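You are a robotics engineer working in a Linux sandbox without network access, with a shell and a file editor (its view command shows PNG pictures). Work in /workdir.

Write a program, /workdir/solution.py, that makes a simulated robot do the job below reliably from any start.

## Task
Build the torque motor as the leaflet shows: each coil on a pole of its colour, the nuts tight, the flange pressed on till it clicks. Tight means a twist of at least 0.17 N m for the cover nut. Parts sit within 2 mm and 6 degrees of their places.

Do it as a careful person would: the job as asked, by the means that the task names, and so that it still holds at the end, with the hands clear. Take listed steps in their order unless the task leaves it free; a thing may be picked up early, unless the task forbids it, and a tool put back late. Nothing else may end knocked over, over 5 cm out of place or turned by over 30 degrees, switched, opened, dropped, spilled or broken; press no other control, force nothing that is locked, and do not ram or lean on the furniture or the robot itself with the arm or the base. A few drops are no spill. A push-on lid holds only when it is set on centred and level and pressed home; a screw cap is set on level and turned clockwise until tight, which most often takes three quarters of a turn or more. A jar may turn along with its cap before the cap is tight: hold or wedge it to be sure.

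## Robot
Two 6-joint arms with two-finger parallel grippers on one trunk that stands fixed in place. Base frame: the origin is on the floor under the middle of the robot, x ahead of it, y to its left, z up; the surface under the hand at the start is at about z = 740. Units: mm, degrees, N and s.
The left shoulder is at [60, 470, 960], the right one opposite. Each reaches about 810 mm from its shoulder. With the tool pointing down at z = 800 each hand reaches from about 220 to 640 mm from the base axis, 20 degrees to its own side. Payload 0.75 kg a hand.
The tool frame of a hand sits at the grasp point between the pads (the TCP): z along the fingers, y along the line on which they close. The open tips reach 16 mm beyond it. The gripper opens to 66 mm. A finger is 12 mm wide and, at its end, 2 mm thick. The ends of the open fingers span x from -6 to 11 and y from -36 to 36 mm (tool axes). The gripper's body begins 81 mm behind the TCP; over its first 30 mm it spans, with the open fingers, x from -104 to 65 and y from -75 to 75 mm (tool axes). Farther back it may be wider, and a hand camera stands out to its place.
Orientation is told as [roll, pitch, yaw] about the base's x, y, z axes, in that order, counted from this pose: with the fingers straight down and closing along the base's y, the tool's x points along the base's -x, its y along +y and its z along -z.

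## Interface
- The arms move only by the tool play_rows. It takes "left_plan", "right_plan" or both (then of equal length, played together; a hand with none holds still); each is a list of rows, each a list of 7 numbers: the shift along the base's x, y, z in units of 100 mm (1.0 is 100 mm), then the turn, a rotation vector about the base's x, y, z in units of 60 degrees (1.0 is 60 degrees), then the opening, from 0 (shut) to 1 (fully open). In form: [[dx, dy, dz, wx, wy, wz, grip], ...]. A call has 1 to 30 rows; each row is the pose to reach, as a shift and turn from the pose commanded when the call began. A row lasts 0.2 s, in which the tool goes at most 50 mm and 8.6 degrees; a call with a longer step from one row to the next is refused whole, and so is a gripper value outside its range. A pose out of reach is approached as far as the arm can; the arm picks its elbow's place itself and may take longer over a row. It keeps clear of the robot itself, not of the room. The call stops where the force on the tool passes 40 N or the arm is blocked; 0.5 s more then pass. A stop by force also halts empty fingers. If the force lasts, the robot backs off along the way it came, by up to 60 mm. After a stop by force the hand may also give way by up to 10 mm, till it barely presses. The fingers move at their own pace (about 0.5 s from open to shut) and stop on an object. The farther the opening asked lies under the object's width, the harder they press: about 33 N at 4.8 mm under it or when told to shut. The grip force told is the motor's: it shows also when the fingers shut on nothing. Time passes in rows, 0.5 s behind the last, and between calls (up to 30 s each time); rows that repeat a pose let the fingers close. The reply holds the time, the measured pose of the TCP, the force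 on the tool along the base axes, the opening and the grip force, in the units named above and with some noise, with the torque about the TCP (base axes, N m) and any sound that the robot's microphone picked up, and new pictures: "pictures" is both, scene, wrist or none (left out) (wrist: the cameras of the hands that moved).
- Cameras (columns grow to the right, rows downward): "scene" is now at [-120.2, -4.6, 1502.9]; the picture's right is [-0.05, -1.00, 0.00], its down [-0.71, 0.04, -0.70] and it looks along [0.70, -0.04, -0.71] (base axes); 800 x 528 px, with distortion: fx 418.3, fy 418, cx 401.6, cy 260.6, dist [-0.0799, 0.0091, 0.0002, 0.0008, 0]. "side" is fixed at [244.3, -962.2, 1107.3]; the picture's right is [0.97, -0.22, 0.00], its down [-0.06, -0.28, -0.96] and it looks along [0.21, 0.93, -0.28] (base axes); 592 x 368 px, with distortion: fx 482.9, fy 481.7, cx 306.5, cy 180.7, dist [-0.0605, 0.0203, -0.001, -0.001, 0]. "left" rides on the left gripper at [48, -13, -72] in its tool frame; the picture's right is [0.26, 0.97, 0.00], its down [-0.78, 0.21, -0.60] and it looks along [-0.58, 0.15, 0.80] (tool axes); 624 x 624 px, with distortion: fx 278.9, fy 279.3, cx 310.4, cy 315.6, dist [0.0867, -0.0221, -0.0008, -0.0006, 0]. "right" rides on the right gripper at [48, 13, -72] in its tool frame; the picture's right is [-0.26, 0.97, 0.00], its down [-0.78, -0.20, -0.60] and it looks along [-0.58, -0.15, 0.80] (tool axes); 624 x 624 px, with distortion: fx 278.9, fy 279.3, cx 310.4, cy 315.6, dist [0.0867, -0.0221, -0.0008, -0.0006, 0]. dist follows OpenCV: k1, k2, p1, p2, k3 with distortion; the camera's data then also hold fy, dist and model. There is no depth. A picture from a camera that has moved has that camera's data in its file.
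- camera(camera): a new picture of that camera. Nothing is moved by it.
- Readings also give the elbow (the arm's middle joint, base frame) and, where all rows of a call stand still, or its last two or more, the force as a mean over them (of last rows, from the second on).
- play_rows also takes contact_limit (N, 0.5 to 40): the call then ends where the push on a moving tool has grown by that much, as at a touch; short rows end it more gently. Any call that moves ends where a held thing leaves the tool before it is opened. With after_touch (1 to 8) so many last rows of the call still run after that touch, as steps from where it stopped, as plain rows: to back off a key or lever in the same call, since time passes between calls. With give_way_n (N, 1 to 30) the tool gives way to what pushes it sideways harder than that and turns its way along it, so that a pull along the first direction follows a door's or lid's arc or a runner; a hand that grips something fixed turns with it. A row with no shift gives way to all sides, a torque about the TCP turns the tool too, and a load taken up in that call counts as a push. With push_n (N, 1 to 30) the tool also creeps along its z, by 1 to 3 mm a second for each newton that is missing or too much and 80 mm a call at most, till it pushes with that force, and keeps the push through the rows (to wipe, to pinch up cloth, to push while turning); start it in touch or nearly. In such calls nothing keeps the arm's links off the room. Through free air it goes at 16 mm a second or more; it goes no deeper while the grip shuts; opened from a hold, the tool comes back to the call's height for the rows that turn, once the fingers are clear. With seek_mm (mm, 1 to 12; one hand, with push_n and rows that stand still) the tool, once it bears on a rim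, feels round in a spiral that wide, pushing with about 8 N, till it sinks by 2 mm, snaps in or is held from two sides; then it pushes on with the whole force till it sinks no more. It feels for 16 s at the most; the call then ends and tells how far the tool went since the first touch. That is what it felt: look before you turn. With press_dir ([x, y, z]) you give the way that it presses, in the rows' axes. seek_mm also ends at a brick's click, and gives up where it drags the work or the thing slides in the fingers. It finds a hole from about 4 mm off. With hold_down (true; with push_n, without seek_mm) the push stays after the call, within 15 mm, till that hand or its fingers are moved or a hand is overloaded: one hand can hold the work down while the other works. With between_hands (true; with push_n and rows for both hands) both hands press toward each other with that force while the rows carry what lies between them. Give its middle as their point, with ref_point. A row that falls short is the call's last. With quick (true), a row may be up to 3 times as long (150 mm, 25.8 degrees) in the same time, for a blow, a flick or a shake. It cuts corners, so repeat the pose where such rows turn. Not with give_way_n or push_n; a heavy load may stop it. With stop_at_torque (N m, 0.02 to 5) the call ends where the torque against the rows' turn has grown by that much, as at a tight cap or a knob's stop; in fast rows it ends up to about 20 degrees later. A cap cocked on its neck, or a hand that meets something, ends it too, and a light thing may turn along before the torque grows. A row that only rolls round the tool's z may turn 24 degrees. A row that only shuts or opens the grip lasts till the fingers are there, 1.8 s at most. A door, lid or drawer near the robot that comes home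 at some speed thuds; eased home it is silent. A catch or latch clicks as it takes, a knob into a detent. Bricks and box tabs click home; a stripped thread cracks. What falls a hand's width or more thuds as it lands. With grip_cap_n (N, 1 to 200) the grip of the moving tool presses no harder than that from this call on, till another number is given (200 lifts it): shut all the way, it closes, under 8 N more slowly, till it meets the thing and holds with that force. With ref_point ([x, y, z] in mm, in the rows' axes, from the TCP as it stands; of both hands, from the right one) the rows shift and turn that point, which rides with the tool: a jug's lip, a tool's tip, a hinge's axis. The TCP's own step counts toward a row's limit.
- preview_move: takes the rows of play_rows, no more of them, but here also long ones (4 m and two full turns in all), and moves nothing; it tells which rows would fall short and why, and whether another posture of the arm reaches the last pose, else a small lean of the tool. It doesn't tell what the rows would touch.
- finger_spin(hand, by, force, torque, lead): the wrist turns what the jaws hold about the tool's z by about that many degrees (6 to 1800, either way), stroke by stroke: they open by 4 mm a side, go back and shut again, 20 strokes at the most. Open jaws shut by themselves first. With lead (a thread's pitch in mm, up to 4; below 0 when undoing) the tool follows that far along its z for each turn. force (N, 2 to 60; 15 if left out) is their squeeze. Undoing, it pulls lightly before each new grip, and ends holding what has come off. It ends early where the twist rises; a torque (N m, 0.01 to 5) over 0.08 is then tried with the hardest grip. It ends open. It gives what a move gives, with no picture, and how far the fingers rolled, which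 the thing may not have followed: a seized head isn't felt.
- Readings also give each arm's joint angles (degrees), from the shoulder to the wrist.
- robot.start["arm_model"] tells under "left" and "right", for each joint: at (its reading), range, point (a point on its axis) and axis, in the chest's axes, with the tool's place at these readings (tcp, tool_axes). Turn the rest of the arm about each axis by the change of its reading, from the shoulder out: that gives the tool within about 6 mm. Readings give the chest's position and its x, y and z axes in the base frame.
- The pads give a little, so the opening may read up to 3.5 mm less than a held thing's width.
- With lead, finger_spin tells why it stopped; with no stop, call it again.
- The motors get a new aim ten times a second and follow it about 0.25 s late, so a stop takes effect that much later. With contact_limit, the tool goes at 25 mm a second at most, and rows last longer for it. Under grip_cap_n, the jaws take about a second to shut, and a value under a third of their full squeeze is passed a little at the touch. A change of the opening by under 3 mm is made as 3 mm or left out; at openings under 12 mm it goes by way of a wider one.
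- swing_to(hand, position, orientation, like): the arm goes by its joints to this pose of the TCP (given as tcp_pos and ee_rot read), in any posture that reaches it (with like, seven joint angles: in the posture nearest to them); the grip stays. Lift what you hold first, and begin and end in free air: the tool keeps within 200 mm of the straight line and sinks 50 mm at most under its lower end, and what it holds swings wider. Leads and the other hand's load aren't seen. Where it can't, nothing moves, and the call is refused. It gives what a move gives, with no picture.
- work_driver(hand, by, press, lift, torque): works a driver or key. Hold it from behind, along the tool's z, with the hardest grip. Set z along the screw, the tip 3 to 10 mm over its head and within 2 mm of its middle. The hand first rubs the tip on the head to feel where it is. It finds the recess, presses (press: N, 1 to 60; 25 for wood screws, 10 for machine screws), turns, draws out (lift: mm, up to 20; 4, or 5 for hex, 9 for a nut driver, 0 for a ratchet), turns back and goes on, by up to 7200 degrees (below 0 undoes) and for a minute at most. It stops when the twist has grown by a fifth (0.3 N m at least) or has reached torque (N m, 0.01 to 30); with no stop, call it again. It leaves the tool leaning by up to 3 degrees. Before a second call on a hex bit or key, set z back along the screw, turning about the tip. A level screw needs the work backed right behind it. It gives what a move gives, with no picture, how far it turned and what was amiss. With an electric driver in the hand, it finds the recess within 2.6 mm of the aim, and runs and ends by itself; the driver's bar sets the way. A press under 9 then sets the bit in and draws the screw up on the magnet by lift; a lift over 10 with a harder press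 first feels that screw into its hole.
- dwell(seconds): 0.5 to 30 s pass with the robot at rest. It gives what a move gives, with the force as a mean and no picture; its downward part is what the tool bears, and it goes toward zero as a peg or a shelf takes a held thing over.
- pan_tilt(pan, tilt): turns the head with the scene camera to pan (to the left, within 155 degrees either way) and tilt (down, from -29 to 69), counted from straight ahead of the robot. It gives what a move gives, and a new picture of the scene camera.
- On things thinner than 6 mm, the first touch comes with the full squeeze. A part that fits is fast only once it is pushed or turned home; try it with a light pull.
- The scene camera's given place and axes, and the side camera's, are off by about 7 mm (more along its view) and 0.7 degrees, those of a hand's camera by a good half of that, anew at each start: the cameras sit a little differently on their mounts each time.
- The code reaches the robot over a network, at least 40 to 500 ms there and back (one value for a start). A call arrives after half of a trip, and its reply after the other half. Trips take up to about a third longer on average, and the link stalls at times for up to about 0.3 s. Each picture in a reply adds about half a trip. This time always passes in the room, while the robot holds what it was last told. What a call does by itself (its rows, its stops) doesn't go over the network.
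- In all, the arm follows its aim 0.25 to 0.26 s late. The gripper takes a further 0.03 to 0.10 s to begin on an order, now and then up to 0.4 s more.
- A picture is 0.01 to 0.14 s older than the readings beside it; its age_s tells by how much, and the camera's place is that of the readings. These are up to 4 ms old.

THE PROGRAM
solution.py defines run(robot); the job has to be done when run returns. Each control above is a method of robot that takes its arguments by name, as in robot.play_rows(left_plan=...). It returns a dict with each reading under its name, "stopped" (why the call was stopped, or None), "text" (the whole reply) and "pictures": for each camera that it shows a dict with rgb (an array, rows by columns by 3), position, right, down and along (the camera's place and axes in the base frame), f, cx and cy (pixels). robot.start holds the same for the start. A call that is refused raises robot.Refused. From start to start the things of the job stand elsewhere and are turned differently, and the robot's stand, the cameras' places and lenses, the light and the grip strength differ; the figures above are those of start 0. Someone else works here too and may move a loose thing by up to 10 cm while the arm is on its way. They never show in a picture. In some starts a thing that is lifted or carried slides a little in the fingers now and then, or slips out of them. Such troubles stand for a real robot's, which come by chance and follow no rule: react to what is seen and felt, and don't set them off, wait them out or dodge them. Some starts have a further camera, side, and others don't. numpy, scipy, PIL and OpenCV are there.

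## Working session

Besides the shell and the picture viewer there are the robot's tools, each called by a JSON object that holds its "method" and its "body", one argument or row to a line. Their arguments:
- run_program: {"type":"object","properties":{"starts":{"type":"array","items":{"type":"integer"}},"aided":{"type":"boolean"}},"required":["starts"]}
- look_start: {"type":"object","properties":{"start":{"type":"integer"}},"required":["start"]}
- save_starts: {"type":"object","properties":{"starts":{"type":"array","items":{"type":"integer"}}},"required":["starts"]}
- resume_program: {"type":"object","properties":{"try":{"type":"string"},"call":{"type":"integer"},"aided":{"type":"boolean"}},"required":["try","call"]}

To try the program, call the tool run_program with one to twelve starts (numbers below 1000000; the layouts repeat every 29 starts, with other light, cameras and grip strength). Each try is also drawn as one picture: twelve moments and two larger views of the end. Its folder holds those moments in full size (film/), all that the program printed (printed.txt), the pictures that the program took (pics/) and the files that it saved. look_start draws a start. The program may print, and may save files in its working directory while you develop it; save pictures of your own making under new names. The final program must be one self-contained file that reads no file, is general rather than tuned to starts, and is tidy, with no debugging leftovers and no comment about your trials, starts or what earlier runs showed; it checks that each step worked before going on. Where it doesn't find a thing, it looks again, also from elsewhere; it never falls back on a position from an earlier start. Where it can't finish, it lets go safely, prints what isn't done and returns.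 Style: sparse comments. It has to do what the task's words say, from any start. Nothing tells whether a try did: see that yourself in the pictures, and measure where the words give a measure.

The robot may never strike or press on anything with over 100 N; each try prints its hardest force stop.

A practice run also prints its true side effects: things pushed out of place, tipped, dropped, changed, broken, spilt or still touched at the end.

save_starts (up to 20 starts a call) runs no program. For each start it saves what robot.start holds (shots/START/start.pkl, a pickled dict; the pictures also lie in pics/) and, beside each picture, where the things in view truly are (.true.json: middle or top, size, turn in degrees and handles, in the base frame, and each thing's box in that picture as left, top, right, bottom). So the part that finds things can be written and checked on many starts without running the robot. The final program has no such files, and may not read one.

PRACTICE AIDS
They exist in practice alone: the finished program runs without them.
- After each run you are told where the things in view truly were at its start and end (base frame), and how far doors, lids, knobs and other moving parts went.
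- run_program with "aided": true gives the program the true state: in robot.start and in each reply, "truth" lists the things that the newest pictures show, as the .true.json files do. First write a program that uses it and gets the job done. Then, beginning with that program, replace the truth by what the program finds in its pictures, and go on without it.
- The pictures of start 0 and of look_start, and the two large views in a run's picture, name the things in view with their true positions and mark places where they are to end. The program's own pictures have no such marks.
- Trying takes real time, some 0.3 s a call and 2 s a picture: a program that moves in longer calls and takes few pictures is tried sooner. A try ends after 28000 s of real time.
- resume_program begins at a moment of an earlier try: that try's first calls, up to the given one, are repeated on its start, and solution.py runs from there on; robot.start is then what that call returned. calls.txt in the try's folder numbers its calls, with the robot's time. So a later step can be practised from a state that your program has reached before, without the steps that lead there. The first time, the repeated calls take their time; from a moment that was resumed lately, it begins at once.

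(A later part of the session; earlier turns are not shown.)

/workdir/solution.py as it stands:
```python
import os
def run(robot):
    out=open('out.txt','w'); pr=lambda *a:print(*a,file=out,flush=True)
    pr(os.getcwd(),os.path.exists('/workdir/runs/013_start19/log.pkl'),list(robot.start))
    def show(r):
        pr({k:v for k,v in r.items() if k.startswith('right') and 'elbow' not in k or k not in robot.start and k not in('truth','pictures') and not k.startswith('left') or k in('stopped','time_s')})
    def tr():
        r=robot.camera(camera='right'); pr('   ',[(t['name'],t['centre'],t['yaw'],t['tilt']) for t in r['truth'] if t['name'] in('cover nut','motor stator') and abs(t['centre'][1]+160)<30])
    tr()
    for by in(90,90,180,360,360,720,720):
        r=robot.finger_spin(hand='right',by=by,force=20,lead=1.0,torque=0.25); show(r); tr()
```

```bash
cd /workdir; wc -l dev/src/*.py dev/*.py; cat dev/build.sh
```

```text
  245 dev/src/10_arm.py
  158 dev/src/20_vision.py
   59 dev/src/25_parts.py
  107 dev/src/30_hand.py
   84 dev/src/40_motor.py
  169 dev/src/50_work.py
   18 dev/an1.py
   33 dev/an2.py
   21 dev/an3.py
   28 dev/an4.py
   20 dev/an5.py
    5 dev/an6.py
    5 dev/crop.py
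   56 dev/debug.py
   28 dev/exp_seq.py
   13 dev/explib.py
   17 dev/explib2.py
   40 dev/geo_finger.py
   51 dev/geo_finger2.py
   30 dev/geo_finger3.py
   47 dev/geo_parts.py
   86 dev/geo_stator.py
   31 dev/kin.py
   30 dev/lib.py
   30 dev/lib0.py
   57 dev/vis0.py
 1468 total
#!/bin/sh
# build.sh final | dev [experiment.py]
cd /workdir
if [ "$1" = final ]; then cat dev/src/*.py > solution.py; else cat dev/src/*.py dev/debug.py $2 > solution.py; fi
python -c "import ast;ast.parse(open('/workdir/solution.py').read())"
```

```bash
cd /workdir; cat dev/src/00*.py dev/src/10_arm.py
```

```text
"""Builds the torque motor: coils, bearing, rotor, cover, nuts and flange, in the leaflet's order."""
import itertools

import cv2
import numpy as np
from scipy.spatial.transform import Rotation

rad, deg, norm = np.radians, np.degrees, np.linalg.norm
EYE = np.eye(3)
UP = EYE[2]
FLAT = np.array([1.0, 1.0, 0.0])
DOWN = np.diag([-1.0, 1.0, -1.0])
TABLE = 740.0


class Trouble(Exception):
    """A step did not work out."""


def turn(v):
    return cv2.Rodrigues(np.array(v, float))[0]


def rotvec(R):
    v = np.array([R[2, 1] - R[1, 2], R[0, 2] - R[2, 0], R[1, 0] - R[0, 1]]) / 2
    cosine = (np.trace(R) - 1) / 2
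    if cosine < -0.9:
        return Rotation.from_matrix(R).as_rotvec()
    return v * np.arctan2(norm(v), cosine) / (norm(v) + 1e-15)


def wrap(a, period=2 * np.pi):
    return (a + period / 2) % period - period / 2


def bearing_of(v):
    return np.arctan2(v[1], v[0])


def polar(r, a, z=0.0):
    return np.array([r * np.cos(a), r * np.sin(a), z])


def attitude(heading, lean=0.0):
    """Tool axes with the hand camera facing `heading` and the fingers leaning that way."""
    return turn(UP * heading) @ turn([0, -lean, 0]) @ DOWN


def heading_of(R):
    return bearing_of(np.cross(R[:, 1], UP))


def righting(axis):
    """The smallest turn that makes `axis` vertical."""
    v = np.cross(axis, UP)
    return turn(v / (norm(v) + 1e-12) * np.arctan2(norm(v), axis[2]))


def slant(axis):
    return deg(np.arccos(np.clip(axis[2], -1, 1)))


def between(a, b, share):
    return a[0] + (b[0] - a[0]) * share, turn(rotvec(b[1] @ a[1].T) * share) @ a[1]


# ---------------------------------------------------------------- arms

JOINTS = [0, 1, 3, 4, 5, 6]
FRICTION = rad([0.11, 1.0, 0.3, 0.08, 0.12, 0.15])
SCATTER = rad([0.08, 0.16, 0.25, 0.12, 0.2, 0.16])
SUBSETS = [list(s) for n in range(1, 7) for s in itertools.combinations(range(6), n)]
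FULL_OPEN = 66.0


class Arm:
    """One arm, steered joint by joint so that friction, sag and encoder offsets are made up for."""

    def __init__(self, link, side):
        self.link, self.side = link, side
        model = link.reading['arm_model'][side]
        chest = np.array(link.reading['chest position'])
        self.zero = rad(np.array(model['at'])[JOINTS])
        self.limits = rad(np.array(model['range'])[JOINTS])
        self.points = np.array(model['point'])[JOINTS] + chest
        self.axes = np.array(model['axis'])[JOINTS]
        self.axes /= norm(self.axes, axis=1)[:, None]
        self.home = (np.array(model['tcp']) + chest, Rotation.from_matrix(np.array(model['tool_axes']).T).as_matrix())
        self.shoulder = self.points[1]
        self.offsets = np.zeros(6)
        self.sag = np.zeros(6)
        self.grip = 1.0
        self.aim = None
        self.update()

    def forward(self, q):
        R, t, axes, points = EYE, np.zeros(3), np.empty((6, 3)), np.empty((6, 3))
        for i, (a, p, angle) in enumerate(zip(self.axes, self.points, q - self.zero)):
            axes[i], points[i] = R @ a, R @ p + t
            R = R @ turn(a * angle)
            t = points[i] - R @ p
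        P = R @ self.home[0] + t
        return P, R @ self.home[1], np.vstack([np.cross(axes, P - points).T, axes.T])

    def true(self, q):
        return self.forward(q + self.offsets)

    def inverse(self, P, R, q=None):
        """Joint readings at which the tool is truly at (P, R), or None."""
        if q is None:
            waist = self.outward(P - 200 * R[:, 2])
            q = np.array([waist, 0.4, 1.4, 0, 1.2, wrap(waist - heading_of(R))])
        weights = np.array([1, 1, 1, 1e4, 1e4, 1e4])
        for n in range(30):
            p, r, J = self.true(q)
            e = np.r_[P - p, rotvec(R @ r.T)]
            if norm(e[:3]) < 0.02 and norm(e[3:]) < (1e-4 if n < 15 else 0.03):
                inside = (q > self.limits[:, 0] + rad([3, 3, 14, 3, 3, 3])) & (q < self.limits[:, 1] - rad(3))
                return q if inside.all() else None
            d = np.linalg.solve(J.T @ (J * weights[:, None]) + 30 * np.eye(6), J.T @ (e * weights))
            q = q + d / max(1.0, np.abs(d).max() / 0.4)
        return None

    def update(self):
        r, side = self.link.reading, self.side
        told = rad(np.array(r[side + '_joint angles'])[JOINTS])
        P, R, J = self.forward(told)
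        seen = Rotation.from_euler('xyz', r[side + '_ee_rot'], degrees=True).as_matrix() @ DOWN
        e = np.r_[(r[side + '_tcp_pos'] - P) / 100, rotvec(seen @ R.T), np.zeros(6)]
        self.q = told + np.linalg.lstsq(np.vstack([J[:3] / 100, J[3:], np.eye(6)]), e, rcond=None)[0]
        self.P, self.R, self.J = self.true(self.q)
        self.opening = r[side + '_opening']

    def outward(self, P):
        return bearing_of(P[:2] - self.shoulder[:2])

    def stretch(self, P, R):
        return norm(P - 200 * R[:, 2] - self.shoulder)

    def droop(self, q):
        lever = -self.forward(q)[2][2]
        return self.sag + rad([0, 0.0031, 0.001, 0, 0, 0]) * lever

    def resync(self):
        """Gives an absolute aim, as the aim is not known after a stop or a built-in skill."""
        q = self.q - self.droop(self.q)
        P, R, _ = self.forward(q)
        angles = Rotation.from_matrix(R @ DOWN).as_euler('xyz', degrees=True)
        self.link.call('swing_to', hand=self.side, position=P.tolist(), orientation=angles.tolist(),
                       like=np.insert(deg(q), 2, 0.0).tolist())
        self.aim = P, R

    def play(self, aims, opening=None, pictures='none', **options):
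        """Plays poses as rows. Returns why it stopped early, or None."""
        if self.aim is None:
            self.resync()
        if opening is not None:
            self.grip = float(np.clip(opening / FULL_OPEN, 0, 1))
        steps, last = [], self.aim
        for aim in aims:
            aim = aim or last
            n = int(max(norm(aim[0] - last[0]) / 44, deg(norm(rotvec(aim[1] @ last[1].T))) / 7.6)) + 1
            steps += [between(last, aim, (k + 1) / n) for k in range(n)]
            last = aim
        for i in range(0, len(steps), 30):
            (P0, R0), part = self.aim, steps[i:i + 30]
            rows = [[*np.round(np.r_[(P - P0) / 100, deg(rotvec(R @ R0.T)) / 60], 7).tolist(), self.grip] for P, R in part]
            stopped = self.link.call('play_rows', **{self.side + '_plan': rows}, pictures=pictures, **options)['stopped']
            self.aim = None if stopped or 'push_n' in options else part[-1]
            if stopped:
                return stopped
        return None

    def follow(self, path, learn=True, lead=None, **options):
        """Runs through joint targets, each joint aimed ahead by its friction."""
        start, last, way, aims = self.q, self.q, np.zeros(6), []
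        for q in path:
            way = np.where(np.abs(q - last) > rad(0.02), np.sign(q - last), 0) if lead is None else lead
            aims.append(self.forward(q - self.droop(q) + way * FRICTION)[:2])
            last = q
        stopped = self.play(aims, **options)
        if learn and not stopped and np.abs(self.q - last).max() < rad(3):
            miss = np.clip(self.q - last, -rad(0.6), rad(0.6))
            self.sag += miss * np.where((way == 0) | (np.abs(self.q - start) < rad(0.04)), 0.08, 0.15)
        return stopped

    def line(self, waypoints, speed):
        """Joint targets along straight lines through true poses, `speed` mm a row."""
        path, q, last = [], self.q, (self.P, self.R)
        for pose in waypoints:
            n = int(max(norm(pose[0] - last[0]) / speed, deg(norm(rotvec(pose[1] @ last[1].T))) / 7)) + 1
            for k in range(n):
                q = self.inverse(*between(last, pose, (k + 1) / n), q)
                if q is None:
                    raise Trouble(f'the {self.side} arm cannot reach {np.round(pose[0])}')
                path.append(q)
            last = pose
        return path

    def go(self, *waypoints, speed=25.0, **options):
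        path = self.line(waypoints, speed)
        before = path[-2] if len(path) > 1 else self.q
        if norm(self.true(path[-1])[0] - self.true(before)[0]) > 12:
            path.insert(-1, 0.75 * path[-1] + 0.25 * before)
        return self.follow(path, **options)

    def travel(self, P, R, floor, **options):
        """Goes up to the height `floor`, over to (P, R) joint by joint, and down."""
        path = self.line([(np.r_[self.P[:2], floor], self.R)], 25) if self.P[2] < floor - 8 else []
        first, end = path[-1] if path else self.q, self.inverse(P, R)
        above = self.inverse(np.r_[P[:2], max(P[2], floor)], R, end)
        if end is None or above is None:
            raise Trouble(f'the {self.side} arm cannot reach {np.round(P)}')
        n = int(max(np.abs(above - first).max() / rad(7), norm(self.true(above)[0] - self.true(first)[0]) / 36)) + 1
        for q in np.linspace(first, above, n + 1)[1:]:
            p, r, _ = self.true(q)
            raised = self.inverse(np.r_[p[:2], floor], r, q) if p[2] < floor - 8 else q
            path.append(q if raised is None else raised)
        if P[2] < floor:
            path += list(np.linspace(above, end, int((floor - P[2]) / 18) + 2)[1:])
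        before = path[-2] if len(path) > 1 else self.q
        path.insert(-1, 0.75 * path[-1] + 0.25 * before)
        return self.follow(path, **options)

    def settle(self, P, R, tip=(0, 0, 0), side=0.5, height=1.5, tilt=0.8, spin=3.0, tries=14):
        """Nudges as few joints as needed until the tool point `tip` is where it is in the pose (P, R)."""
        weights = 1 / np.array([side, side, height, rad(tilt), rad(tilt), rad(spin)])
        for attempt in range(tries + 1):
            lever = self.R @ tip
            e = weights * np.r_[P + R @ tip - self.P - lever, rotvec(R @ self.R.T)]
            if max(norm(e[:2]), abs(e[2]), norm(e[3:5]), abs(e[5])) < max(1, 2 * attempt / tries):
                return True
            if attempt == tries:
                return False
            J = np.vstack([self.J[:3] + np.cross(self.J[3:].T, lever).T, self.J[3:]]) * weights[:, None]
            options = []
            for s in SUBSETS:
                d = np.linalg.solve(J[:, s].T @ J[:, s] + 200 * np.eye(len(s)), J[:, s].T @ e)
                risk = np.minimum((J[:, s] ** 2).sum(0) * SCATTER[s] ** 2, 2.0).sum()
                options.append((norm(e - J[:, s] @ d) ** 2 + 0.15 * risk, s, d))
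            _, s, d = min(options, key=lambda o: o[0])
            step = np.zeros(6)
            step[s] = d
            if self.follow([self.q + step], lead=np.sign(step)):
                return Falsecat: 'dev/src/00*.py': No such file or directory
```

```bash
cd /workdir; cat dev/src/20_vision.py dev/src/25_parts.py
```

```text
# ---------------------------------------------------------------- pictures and shapes

def sample(image, uv):
    flat = np.ascontiguousarray(uv, np.float32).reshape(-1, 2)
    padded = np.resize(flat, (len(flat) // 1000 + 1, 1000, 2))
    values = cv2.remap(image, padded, None, cv2.INTER_LINEAR, borderMode=cv2.BORDER_CONSTANT)
    return values.reshape(-1, *image.shape[2:])[:len(flat)].reshape(*uv.shape[:-1], *image.shape[2:])


def grid(*axes):
    return np.stack(np.meshgrid(*axes, indexing='ij'), -1).reshape(-1, len(axes))


def span(reach, step):
    return np.arange(-int(reach / step), int(reach / step) + 1) * float(step)


class Picture:
    """A camera picture with its lens, its pose (R, t) and the pixels that nothing of the robot hides."""

    def __init__(self, data):
        self.rgb = np.asarray(data['rgb'], np.float32) / 255
        self.focal = np.array([data['f'], data.get('fy', data['f'])])
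        self.centre = np.array([data['cx'], data['cy']])
        self.lens = np.array(data.get('dist', np.zeros(5)), float)
        self.R = Rotation.from_matrix(np.array([data['right'], data['down'], data['along']]).T).as_matrix()
        self.t = np.array(data['position'], float)
        self.lab = cv2.GaussianBlur(cv2.cvtColor(self.rgb, cv2.COLOR_RGB2Lab), (0, 0), 0.7)
        self.free = np.pad(np.ones(np.array(self.lab.shape[:2]) - 8, np.float32), 4)
        gx, gy = (cv2.Sobel(self.lab, -1, dx, 1 - dx, scale=1 / 8) for dx in (1, 0))
        xx, yy, xy = (cv2.GaussianBlur((a * b).sum(2), (0, 0), 0.8) for a, b in ((gx, gx), (gy, gy), (gx, gy)))
        self.grain = np.dstack([xx - yy, 2 * xy]) / (xx + yy + 6)[..., None]
        self.blurred = {0: self.grain}

    def distort(self, x):
        k1, k2, p1, p2, k3 = self.lens
        a, b = x[..., 0], x[..., 1]
        r2 = np.minimum(a * a + b * b, 3.0)
        gain = 1 + r2 * (k1 + r2 * (k2 + r2 * k3))
        bent = [a * gain + 2 * p1 * a * b + p2 * (r2 + 2 * a * a), b * gain + p1 * (r2 + 2 * b * b) + 2 * p2 * a * b]
        return np.stack(bent, -1) * self.focal + self.centre

    def project(self, P):
        X = (P - self.t) @ self.R
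        return self.distort(X[..., :2] / np.maximum(X[..., 2:], 1.0))

    def outline(self, P, T):
        """Pixels and unit normals of edge points P with tangents T."""
        uv = self.project(P)
        d = self.project(P + 0.1 * T) - uv
        return uv, d[..., ::-1] * [1, -1] / (norm(d, axis=-1, keepdims=True) + 1e-9)

    def agreement(self, uv, normals, blur=0):
        """Per point, how well the picture's edges run the expected way: 1 along, 0 no edge, -1 across."""
        if blur not in self.blurred:
            self.blurred[blur] = cv2.GaussianBlur(self.grain, (0, 0), blur)
        x, y = normals[..., 0], normals[..., 1]
        grain = sample(self.blurred[blur], uv)
        return (grain[..., 0] * (x * x - y * y) + grain[..., 1] * 2 * x * y) * sample(self.free, uv)

    def edges(self, uv, normals, reach):
        """Shift along each normal to the best colour edge, and that edge's strength."""
        steps = np.arange(-reach - 1, reach + 1.01, 0.5)
        across = uv[:, None] + steps[:, None] * normals[:, None]
        along = normals[:, None, ::-1] * [1, -1]
        profile = sum(sample(self.lab, across + k * along) for k in (-1, 0, 1)) / 3
        slope, steps = norm(profile[:, 2:] - profile[:, :-2], axis=2), steps[1:-1]
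        peak = (slope[:, 1:-1] >= slope[:, :-2]) & (slope[:, 1:-1] > slope[:, 2:])
        merit = peak * np.sqrt(slope[:, 1:-1]) * np.exp(-0.5 * (steps[1:-1] / reach) ** 2)
        k, i = merit.argmax(1) + 1, np.arange(len(uv))
        a, b, c = slope[i, k - 1], slope[i, k], slope[i, k + 1]
        return steps[k] + 0.5 * np.clip(0.5 * (a - c) / np.minimum(a - 2 * b + c, -1e-6), -1, 1), b * peak.any(1)


def hidden(P, eye, solids):
    """Which points lie behind upright cylinders (x, y, radius, bottom, top)."""
    x, y, r, z0, z1 = np.reshape(solids, (-1, 5)).T
    d = eye - P
    ox, oy, dz = P[:, :1] - x, P[:, 1:2] - y, np.where(np.abs(d[:, 2:]) < 1e-6, 1e-6, d[:, 2:])
    a, b = (d[:, :2] ** 2).sum(1, keepdims=True) + 1e-9, ox * d[:, :1] + oy * d[:, 1:2]
    root = np.sqrt(np.maximum(b * b - a * (ox * ox + oy * oy - (r - 0.15) ** 2), 0))
    za, zb = (z0 + 0.15 - P[:, 2:]) / dz, (z1 - 0.15 - P[:, 2:]) / dz
    near = np.maximum(np.maximum((-b - root) / a, np.minimum(za, zb)), 0)
    return (np.minimum(np.minimum((-b + root) / a, np.maximum(za, zb)), 1) > near).any(1)


class Shape:
    """Upright cylinders (x, y, radius, bottom, top) and the circles (x, y, radius, height) that show on them."""

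    def __init__(self, solids=(), circles=(), spacing=2.5, masks=()):
        self.solids, self.circles, self.spacing = list(solids), list(circles), spacing
        self.masks = self.solids + list(masks)

    def points(self, eye):
        """Edge points seen from `eye`, with their tangents."""
        P, T = [], []
        for x, y, r, z in self.circles:
            n = int(np.clip(2 * np.pi * r / self.spacing, 8, 120))
            a = (np.arange(n) + 0.5) * 2 * np.pi / n
            P.append(np.c_[x + r * np.cos(a), y + r * np.sin(a), z + 0 * a])
            T.append(np.c_[-np.sin(a), np.cos(a), 0 * a])
        for x, y, r, z0, z1 in self.solids:
            d = eye[:2] - [x, y]
            heights = np.arange(z0 + 2, z1 - 1.5, self.spacing)
            for sign in (-1, 1) if norm(d) > 1.2 * r else ():
                P.append(polar(r, bearing_of(d) + sign * np.arccos(r / norm(d))) + [x, y, 0] + heights[:, None] * UP)
                T.append(np.tile(UP, (len(heights), 1)))
        P, T = np.vstack(P), np.vstack(T)
        seen = ~hidden(P, eye, self.masks)
        return P[seen], T[seen]


def placed(picture, shape, R, t):
    P, T = shape.points((picture.t - t) @ R)
    return P @ R.T + t, T @ R.T


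def search(picture, shape, R, t, shifts, blur=0):
    """How well the shape's edges show with it shifted by each of `shifts`."""
    P, T = placed(picture, shape, R, t)
    uv, normals = picture.outline(P, T)
    scores = [picture.agreement(picture.project(P + part[:, None]), normals, blur).mean(1)
              for part in np.array_split(shifts, len(shifts) * len(P) // 200000 + 1)]
    return np.concatenate(scores)


class Fit:
    """A shape's pose refined on the picture's edges; `doubt` is the prior spread (mm, degrees) along `axes`."""

    def __init__(self, picture, shape, R, t, doubt, axes=EYE, reaches=(4, 3, 2, 2), pivot=(0, 0, 0)):
        basis = np.kron(np.eye(2), axes) * np.r_[doubt[:3], rad(doubt[3:])]
        total = np.zeros(6)
        self.R, self.t, self.support, self.count = R, t, 0.0, 0
        for reach in reaches:
            P, T = placed(picture, shape, self.R, self.t)
            uv, normals = picture.outline(P, T)
            free = sample(picture.free, uv) > 0.99
            if free.sum() < 12:
                self.support = 0.0
                return
            P, uv, normals = P[free], uv[free], normals[free]
            shift, strength = picture.edges(uv, normals, reach)
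            middle = self.t + self.R @ pivot
            moves = np.stack([((picture.project(P + 0.05 * e) - uv) * normals).sum(1) / 0.05 for e in EYE], 1)
            J = np.c_[moves, np.cross(P - middle, moves)]
            A, step = J @ basis, np.zeros(6)
            for _ in range(5):
                miss = shift - A @ step
                weight = np.clip(strength / 4 - 0.4, 0, 1) / (1 + (miss / (reach / 4)) ** 2) ** 2 / (reach / 4) ** 2
                step = np.linalg.solve(A.T @ (A * weight[:, None]) + np.eye(6), A.T @ (weight * shift) - total)
            total += step
            move = basis @ step
            self.R = turn(move[3:]) @ self.R
            self.t = middle + move[:3] - self.R @ pivot
            self.support, self.count = np.mean((np.abs(miss) < 0.8) & (strength > 2.5)), len(P)
            self.information = J.T @ (J * weight[:, None])


# ---------------------------------------------------------------- the parts

def rings(*sizes, at=(0, 0)):
    return [(at[0], at[1], *size) for size in sizes]


POLES = [polar(46, k * np.pi / 3) for k in range(6)]
STUDS = [polar(70, np.pi / 2 + k * 2 * np.pi / 3) for k in range(3)]
CENTRE = np.zeros(3)


class Kind:
    """A kind of part: how it looks, the body it takes up, and where and how wide it is gripped."""

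    def __init__(self, name, shape, body, width, grip, peg, seat):
        self.name, self.shape, self.body, self.width, self.grip = name, shape, body, width, grip
        self.peg, self.seat = peg, seat
        self.radius, self.height = max(b[0] for b in body), max(b[2] for b in body)


COIL_SHAPE = Shape(rings((14.6, 2, 22)), rings((15, 23.5), (8.15, 23.2), (15, 1.2)), 1.5)
COILS = [Kind(colour + ' coil', COIL_SHAPE, [(15, 0, 24)], 30, 15, 41, 16) for colour in ('red', 'yellow', 'blue')]
BEARING = Kind('ball bearing', Shape((), rings((16, 9.1), (13.35, 10), (9.15, 10), (6.5, 8.85)), 1.5), [(16, 0, 10)],
               32, 7, 65.5, 44)
ROTOR = Kind('magnet rotor', Shape((), rings((58, 7.65), (55.4, 7.7), (31.3, 7.7), (20, 35.7), (11, 42.5)), 2.5,
                                   rings((21, 8, 35), (12, 35, 42))), [(58, 0, 8), (21, 8, 36), (12, 36, 43)], 42, 22, 65.5, 44)
COVER = Kind('motor cover', Shape(rings((27.9, 6, 19)), rings((82, 5.3), (27.9, 5.9), (27.9, 19.5), (21.8, 19.5))),
             [(82, 0, 6), (28, 6, 20)], 56, 14, 73, 56)
NUT = Kind('cover nut', Shape(rings((12.5, 8.2, 18.2), (7.5, 0, 8.2)), rings((12.5, 18.25), (3.2, 18.3), (12.5, 8.2), (7.5, 0)),
                              1.5), [(7.5, 0, 8), (12.5, 8, 19)], 25, 13, 73, 62)
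FLANGE = Kind('output flange', Shape(rings((27, 0, 14.1)), rings((27, 14.1), (27, 6.7), (27, 0.5)), 2), [(27, 0, 15)],
              54, 9, 87, 80)
COVER_HOLES = Shape((), [(*stud[:2], 3.45, 4.9) for stud in STUDS], 1.2, rings((28, 6, 20)))


def stator_body():
    body = rings((82, 0, 16), (9, 16, 44), (6, 44, 65.5))
    for pole in POLES:
        body += rings((8, 16, 41), at=pole)
    for stud in STUDS:
        body += rings((5.5, 16, 56), (3, 56, 73), at=stud)
    return body


def stator_shape(masks=()):
    solids = rings((9, 16, 43.7), (6, 43.7, 64.9))
    circles = rings((81.8, 15.95), (81.8, 2), (9, 43.7), (6, 64.9))
    for pole in POLES:
        solids += rings((7.95, 16, 40.5), at=pole)
        circles += rings((19.55, 16), (7.95, 40.5), at=pole)
    for stud in STUDS:
        solids += rings((5.4, 16, 55.5), (3, 55.5, 72), at=stud)
        circles += rings((5.4, 55.5), (2, 73.1), at=stud)
    return Shape(solids, circles, 3, rings((81.8, 0, 16)) + list(masks))


STATOR_FACE = Shape((), rings((81.8, 16)) + [(*pole[:2], 19.55, 16) for pole in POLES], 5)
```

```bash
cd /workdir; cat dev/src/30_hand.py dev/src/40_motor.py
```

```text
# ---------------------------------------------------------------- hand cameras

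class Fingers:
    """The two fingers in tool axes; y counts outward from the pad."""
    LINES = np.array([[(8.84, 3.68, 13.19), (17.01, 20.84, -26.86)], [(4.09, 0.04, 16.58), (0.84, 0.12, 16.37)],
                      [(-2.79, 0.34, 13.03), (-24.72, 6.47, -47.27)]])
    WEDGE = np.array([(7.7, 0, 16.8), (-2, 0, 16.8), (7.9, 2.4, 16.8), (-2, 2.4, 16.8), (-27.3, 7.2, -54.3), (19.5, 5.7, -39),
                      (19.8, 26.7, -40.5), (-22, 26.7, -40.5)])
    KNUCKLE = np.array([(19.5, 5.7, -39), (19.8, 26.7, -40.5), (28.8, 5.7, -49), (26, 50, -47), (26, 90, -70), (-30, 90, -75),
                        (-18.6, 7.4, -59), (-27.3, 7.2, -54.3), (-25, 10, -85), (19.7, 28, -59.5)])

    def __init__(self, opening):
        self.opening = opening

    def both(self, P):
        return [(P + [0, self.opening / 2, 0]) * [1, sign, 1] for sign in (-1, 1)]

    def points(self, eye):
        P, T = [], []
        for sign, lines in zip((-1, 1), self.both(self.LINES)):
            for (a, b), n, way in zip(lines, (24, 6, 24), (-1, 1, 1)):
                P.append(np.linspace(a, b, n))
                T.append(np.tile((b - a) / norm(b - a) * sign * way, (n, 1)))
        return np.vstack(P), np.vstack(T)

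    def blank(self, picture):
        """Takes the fingers out of a picture whose pose is given in tool axes."""
        mask = np.zeros(picture.free.shape, np.uint8)
        for corners in self.both(self.WEDGE) + self.both(self.KNUCKLE):
            pairs = np.array(list(itertools.combinations(corners, 2)))
            P = np.linspace(pairs[:, 0], pairs[:, 1], 12).reshape(-1, 3)
            P = P[(P - picture.t) @ picture.R[:, 2] > 12]
            cv2.fillConvexPoly(mask, cv2.convexHull(picture.project(P).round().astype(np.int32)), 1)
        picture.free[cv2.dilate(mask, np.ones((9, 9))) > 0] = 0


def find_mount(data, side, opening):
    """The hand camera's pose in tool axes, measured on the fingers' outline, and how well that fitted."""
    s = 1 if side == 'left' else -1
    picture, fingers = Picture(data), Fingers(opening)
    picture.R = Rotation.from_matrix([[0.256 * s, -0.7758, -0.5767], [0.9667, 0.2055 * s, 0.1528 * s],
                                      [0, -0.5966, 0.8025]]).as_matrix()
    picture.t = np.array([48.3, -12.8 * s, -72.5])
    P, T = fingers.points(picture.t)
    normals, shifts = picture.outline(P, T)[1], grid(*[span(12, 1)] * 3)
    shade = np.minimum(cv2.GaussianBlur(picture.lab[..., 0], (0, 0), 1.5), 45)
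    uv = picture.project(P + shifts[:, None])
    contrast = (sample(shade, uv - 3 * normals) - sample(shade, uv + 3 * normals)).mean(1)
    fit = Fit(picture, fingers, EYE, shifts[contrast.argmax()], [3, 3, 3, 0.25, 0.25, 0.25], pivot=picture.t)
    return fit.R.T @ picture.R, (picture.t - fit.t) @ fit.R, fit.support


GRIP_POINT = np.array([2.0, 0.0, 11.0])


class Hand(Arm):
    """An arm with its camera."""

    def __init__(self, link, side):
        super().__init__(link, side)
        *self.mount, self.mount_support = find_mount(link.reading['pictures'][side], side, self.opening)
        self.held = None

    def look(self):
        self.play([None], pictures='wrist')
        picture = Picture(self.link.reading['pictures'][self.side])
        picture.R, picture.t = self.mount
        Fingers(self.opening).blank(picture)
        picture.hand, picture.q = self, self.q
        return self.aimed(picture)

    def aimed(self, picture):
        P, R, _ = self.true(picture.q)
        picture.R, picture.t = R @ self.mount[0], P + R @ self.mount[1]
        return picture

    def squeeze(self, opening, **options):
        return self.play([None], opening, **options)

    def points_of(self, opening):
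        """Points on the fingers and on the gripper's body, in tool axes."""
        fingers = Fingers(opening)
        corners = fingers.WEDGE
        edges = [np.linspace(corners[a], corners[b], 12) for a, b in ((0, 5), (1, 4), (2, 6), (3, 7))]
        faces = [(edges[a] + edges[b]) / 2 for a, b in ((0, 1), (2, 3))]
        body = [(x, y, -81) for x in (-30, 0, 30) for y in np.linspace(-75, 75, 9)]
        body += [(x, y, -81) for x in (-104, -70, 48, 65) for y in (-22, 0, 22)]
        return np.vstack(fingers.both(np.vstack(edges + faces)) + [body])

    def postures(self, place, headings, leans):
        """Reachable poses that put `place(R)`, with a cost that favours an upright tool and an easy arm."""
        for lean in leans:
            for heading in headings:
                R = attitude(heading, lean)
                P = place(R)
                stretch = self.stretch(P, R)
                if 230 < stretch < 592:
                    yield abs(deg(lean)) / 5 + max(0, stretch - 570) / 8, P, R


def clearance(P, solids):
    """The least distance from points to upright cylinders."""
    x, y, r, z0, z1 = np.reshape(solids, (-1, 5)).T
    out, over = np.hypot(P[:, :1] - x, P[:, 1:2] - y) - r, P[:, 2:] - z1
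    return (np.hypot(np.maximum(out, 0), np.maximum(over, 0)) + np.minimum(np.maximum(out, over), 0)).min(initial=99)


# ---------------------------------------------------------------- the motor and the arms' calibration

def on_table(xy):
    return np.array([xy[0], xy[1], TABLE])


def find_stator(picture, near, reach, shape):
    """The best fit of the stator within `reach` of a place, at any turn."""
    shifts, guesses = grid(span(reach, 3), span(reach, 3), [-9, 0, 9]), []
    for yaw in rad(np.arange(0, 60, 6)):
        scores = search(picture, STATOR_FACE, turn(UP * yaw), on_table(near), shifts, blur=2.5)
        guesses.append((scores.max(), yaw, on_table(near) + shifts[scores.argmax()]))
    fits = []
    for _, yaw, t in sorted(guesses, key=lambda g: -g[0])[:3]:
        face = Fit(picture, STATOR_FACE, turn(UP * yaw), t, [6, 6, 6, 3, 3, 4], reaches=(8, 6, 4, 3))
        fits += [Fit(picture, shape, face.R @ turn(UP * k * np.pi / 3), face.t, [3, 3, 3, 2, 2, 2], reaches=(6, 4, 3, 2, 2))
                 for k in (0, 1)]
    return max(fits, key=lambda fit: fit.support * fit.count)


class Calibration:
    """Finds each arm's encoder offsets, and the stator's place, from what the hand cameras saw."""

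    def __init__(self, hands):
        self.hands, self.sightings, self.places = hands, [], []

    def add(self, picture, fit, of_stator):
        spread = np.linalg.inv(fit.information + 1e-6 * np.eye(6)) * 4 + np.diag(np.r_[[0.7] * 3, rad([0.15] * 3)] ** 2)
        rows = list(range(6)) if of_stator else [2, 3, 4]
        weights = np.linalg.cholesky(np.linalg.inv(spread[np.ix_(rows, rows)])).T @ np.eye(6)[rows]
        P, R, _ = picture.hand.true(picture.q)
        self.sightings.append((picture.hand, picture.q, R.T @ fit.R, (fit.t - P) @ R, weights,
                               len(self.places) - 1 if of_stator else None))

    def solve(self):
        for _ in range(3):
            x = np.concatenate([hand.offsets for hand in self.hands] + self.places)
            prior = np.r_[np.full(12, 1 / rad(1.6)), np.zeros(len(x) - 12)]
            A, b = [np.diag(prior + 1e-4)], [-prior * x]
            for hand, q, R_seen, t_seen, weights, index in self.sightings:
                P, R, J = hand.true(q)
                place = np.zeros(3) if index is None else self.places[index]
                tilt = righting((R @ R_seen)[:, 2]).T if index is None else R @ R_seen @ turn(-UP * place[2])
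                miss = weights @ np.r_[P + R @ t_seen - on_table(place), rotvec(tilt)]
                D, first = np.zeros((6, len(x))), 6 * self.hands.index(hand)
                D[:, first:first + 6] = np.vstack([J[:3] + np.cross(J[3:].T, R @ t_seen).T, J[3:]])
                if index is not None:
                    D[[0, 1, 5], 12 + 3 * index + np.arange(3)] = -1
                trust = 1 / np.sqrt(1 + miss @ miss / 30)
                A.append(trust * weights @ D)
                b.append(-trust * miss)
            x = x + np.linalg.lstsq(np.vstack(A), np.concatenate(b), rcond=None)[0]
            for k, hand in enumerate(self.hands):
                hand.offsets = x[6 * k:6 * k + 6]
            self.places = list(x[12:].reshape(-1, 3))
        for hand in self.hands:
            hand.update()


class Motor:
    """The stator, where it stands, and the parts that sit on it."""

    def __init__(self, calibration):
        self.calibration, self.fitted = calibration, []

    @property
    def t(self):
        return on_table(self.calibration.places[-1])

    @property
    def R(self):
        return turn(UP * self.calibration.places[-1][2])

    def bodies(self):
        return [(*seat[:2], r, kind.seat + z0, kind.seat + z1) for kind, seat in self.fitted for r, z0, z1 in kind.body]

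    def solids(self):
        return [(*(self.t + self.R @ [x, y, 0])[:2], r, TABLE + z0, TABLE + z1) for x, y, r, z0, z1 in stator_body() + self.bodies()]

    def shape(self, masks=()):
        opaque = [b for b in self.bodies() if b[2] < 80]
        return stator_shape([(x, y, r + 0.8, z0, z1) for x, y, r, z0, z1 in opaque] + list(masks))
```

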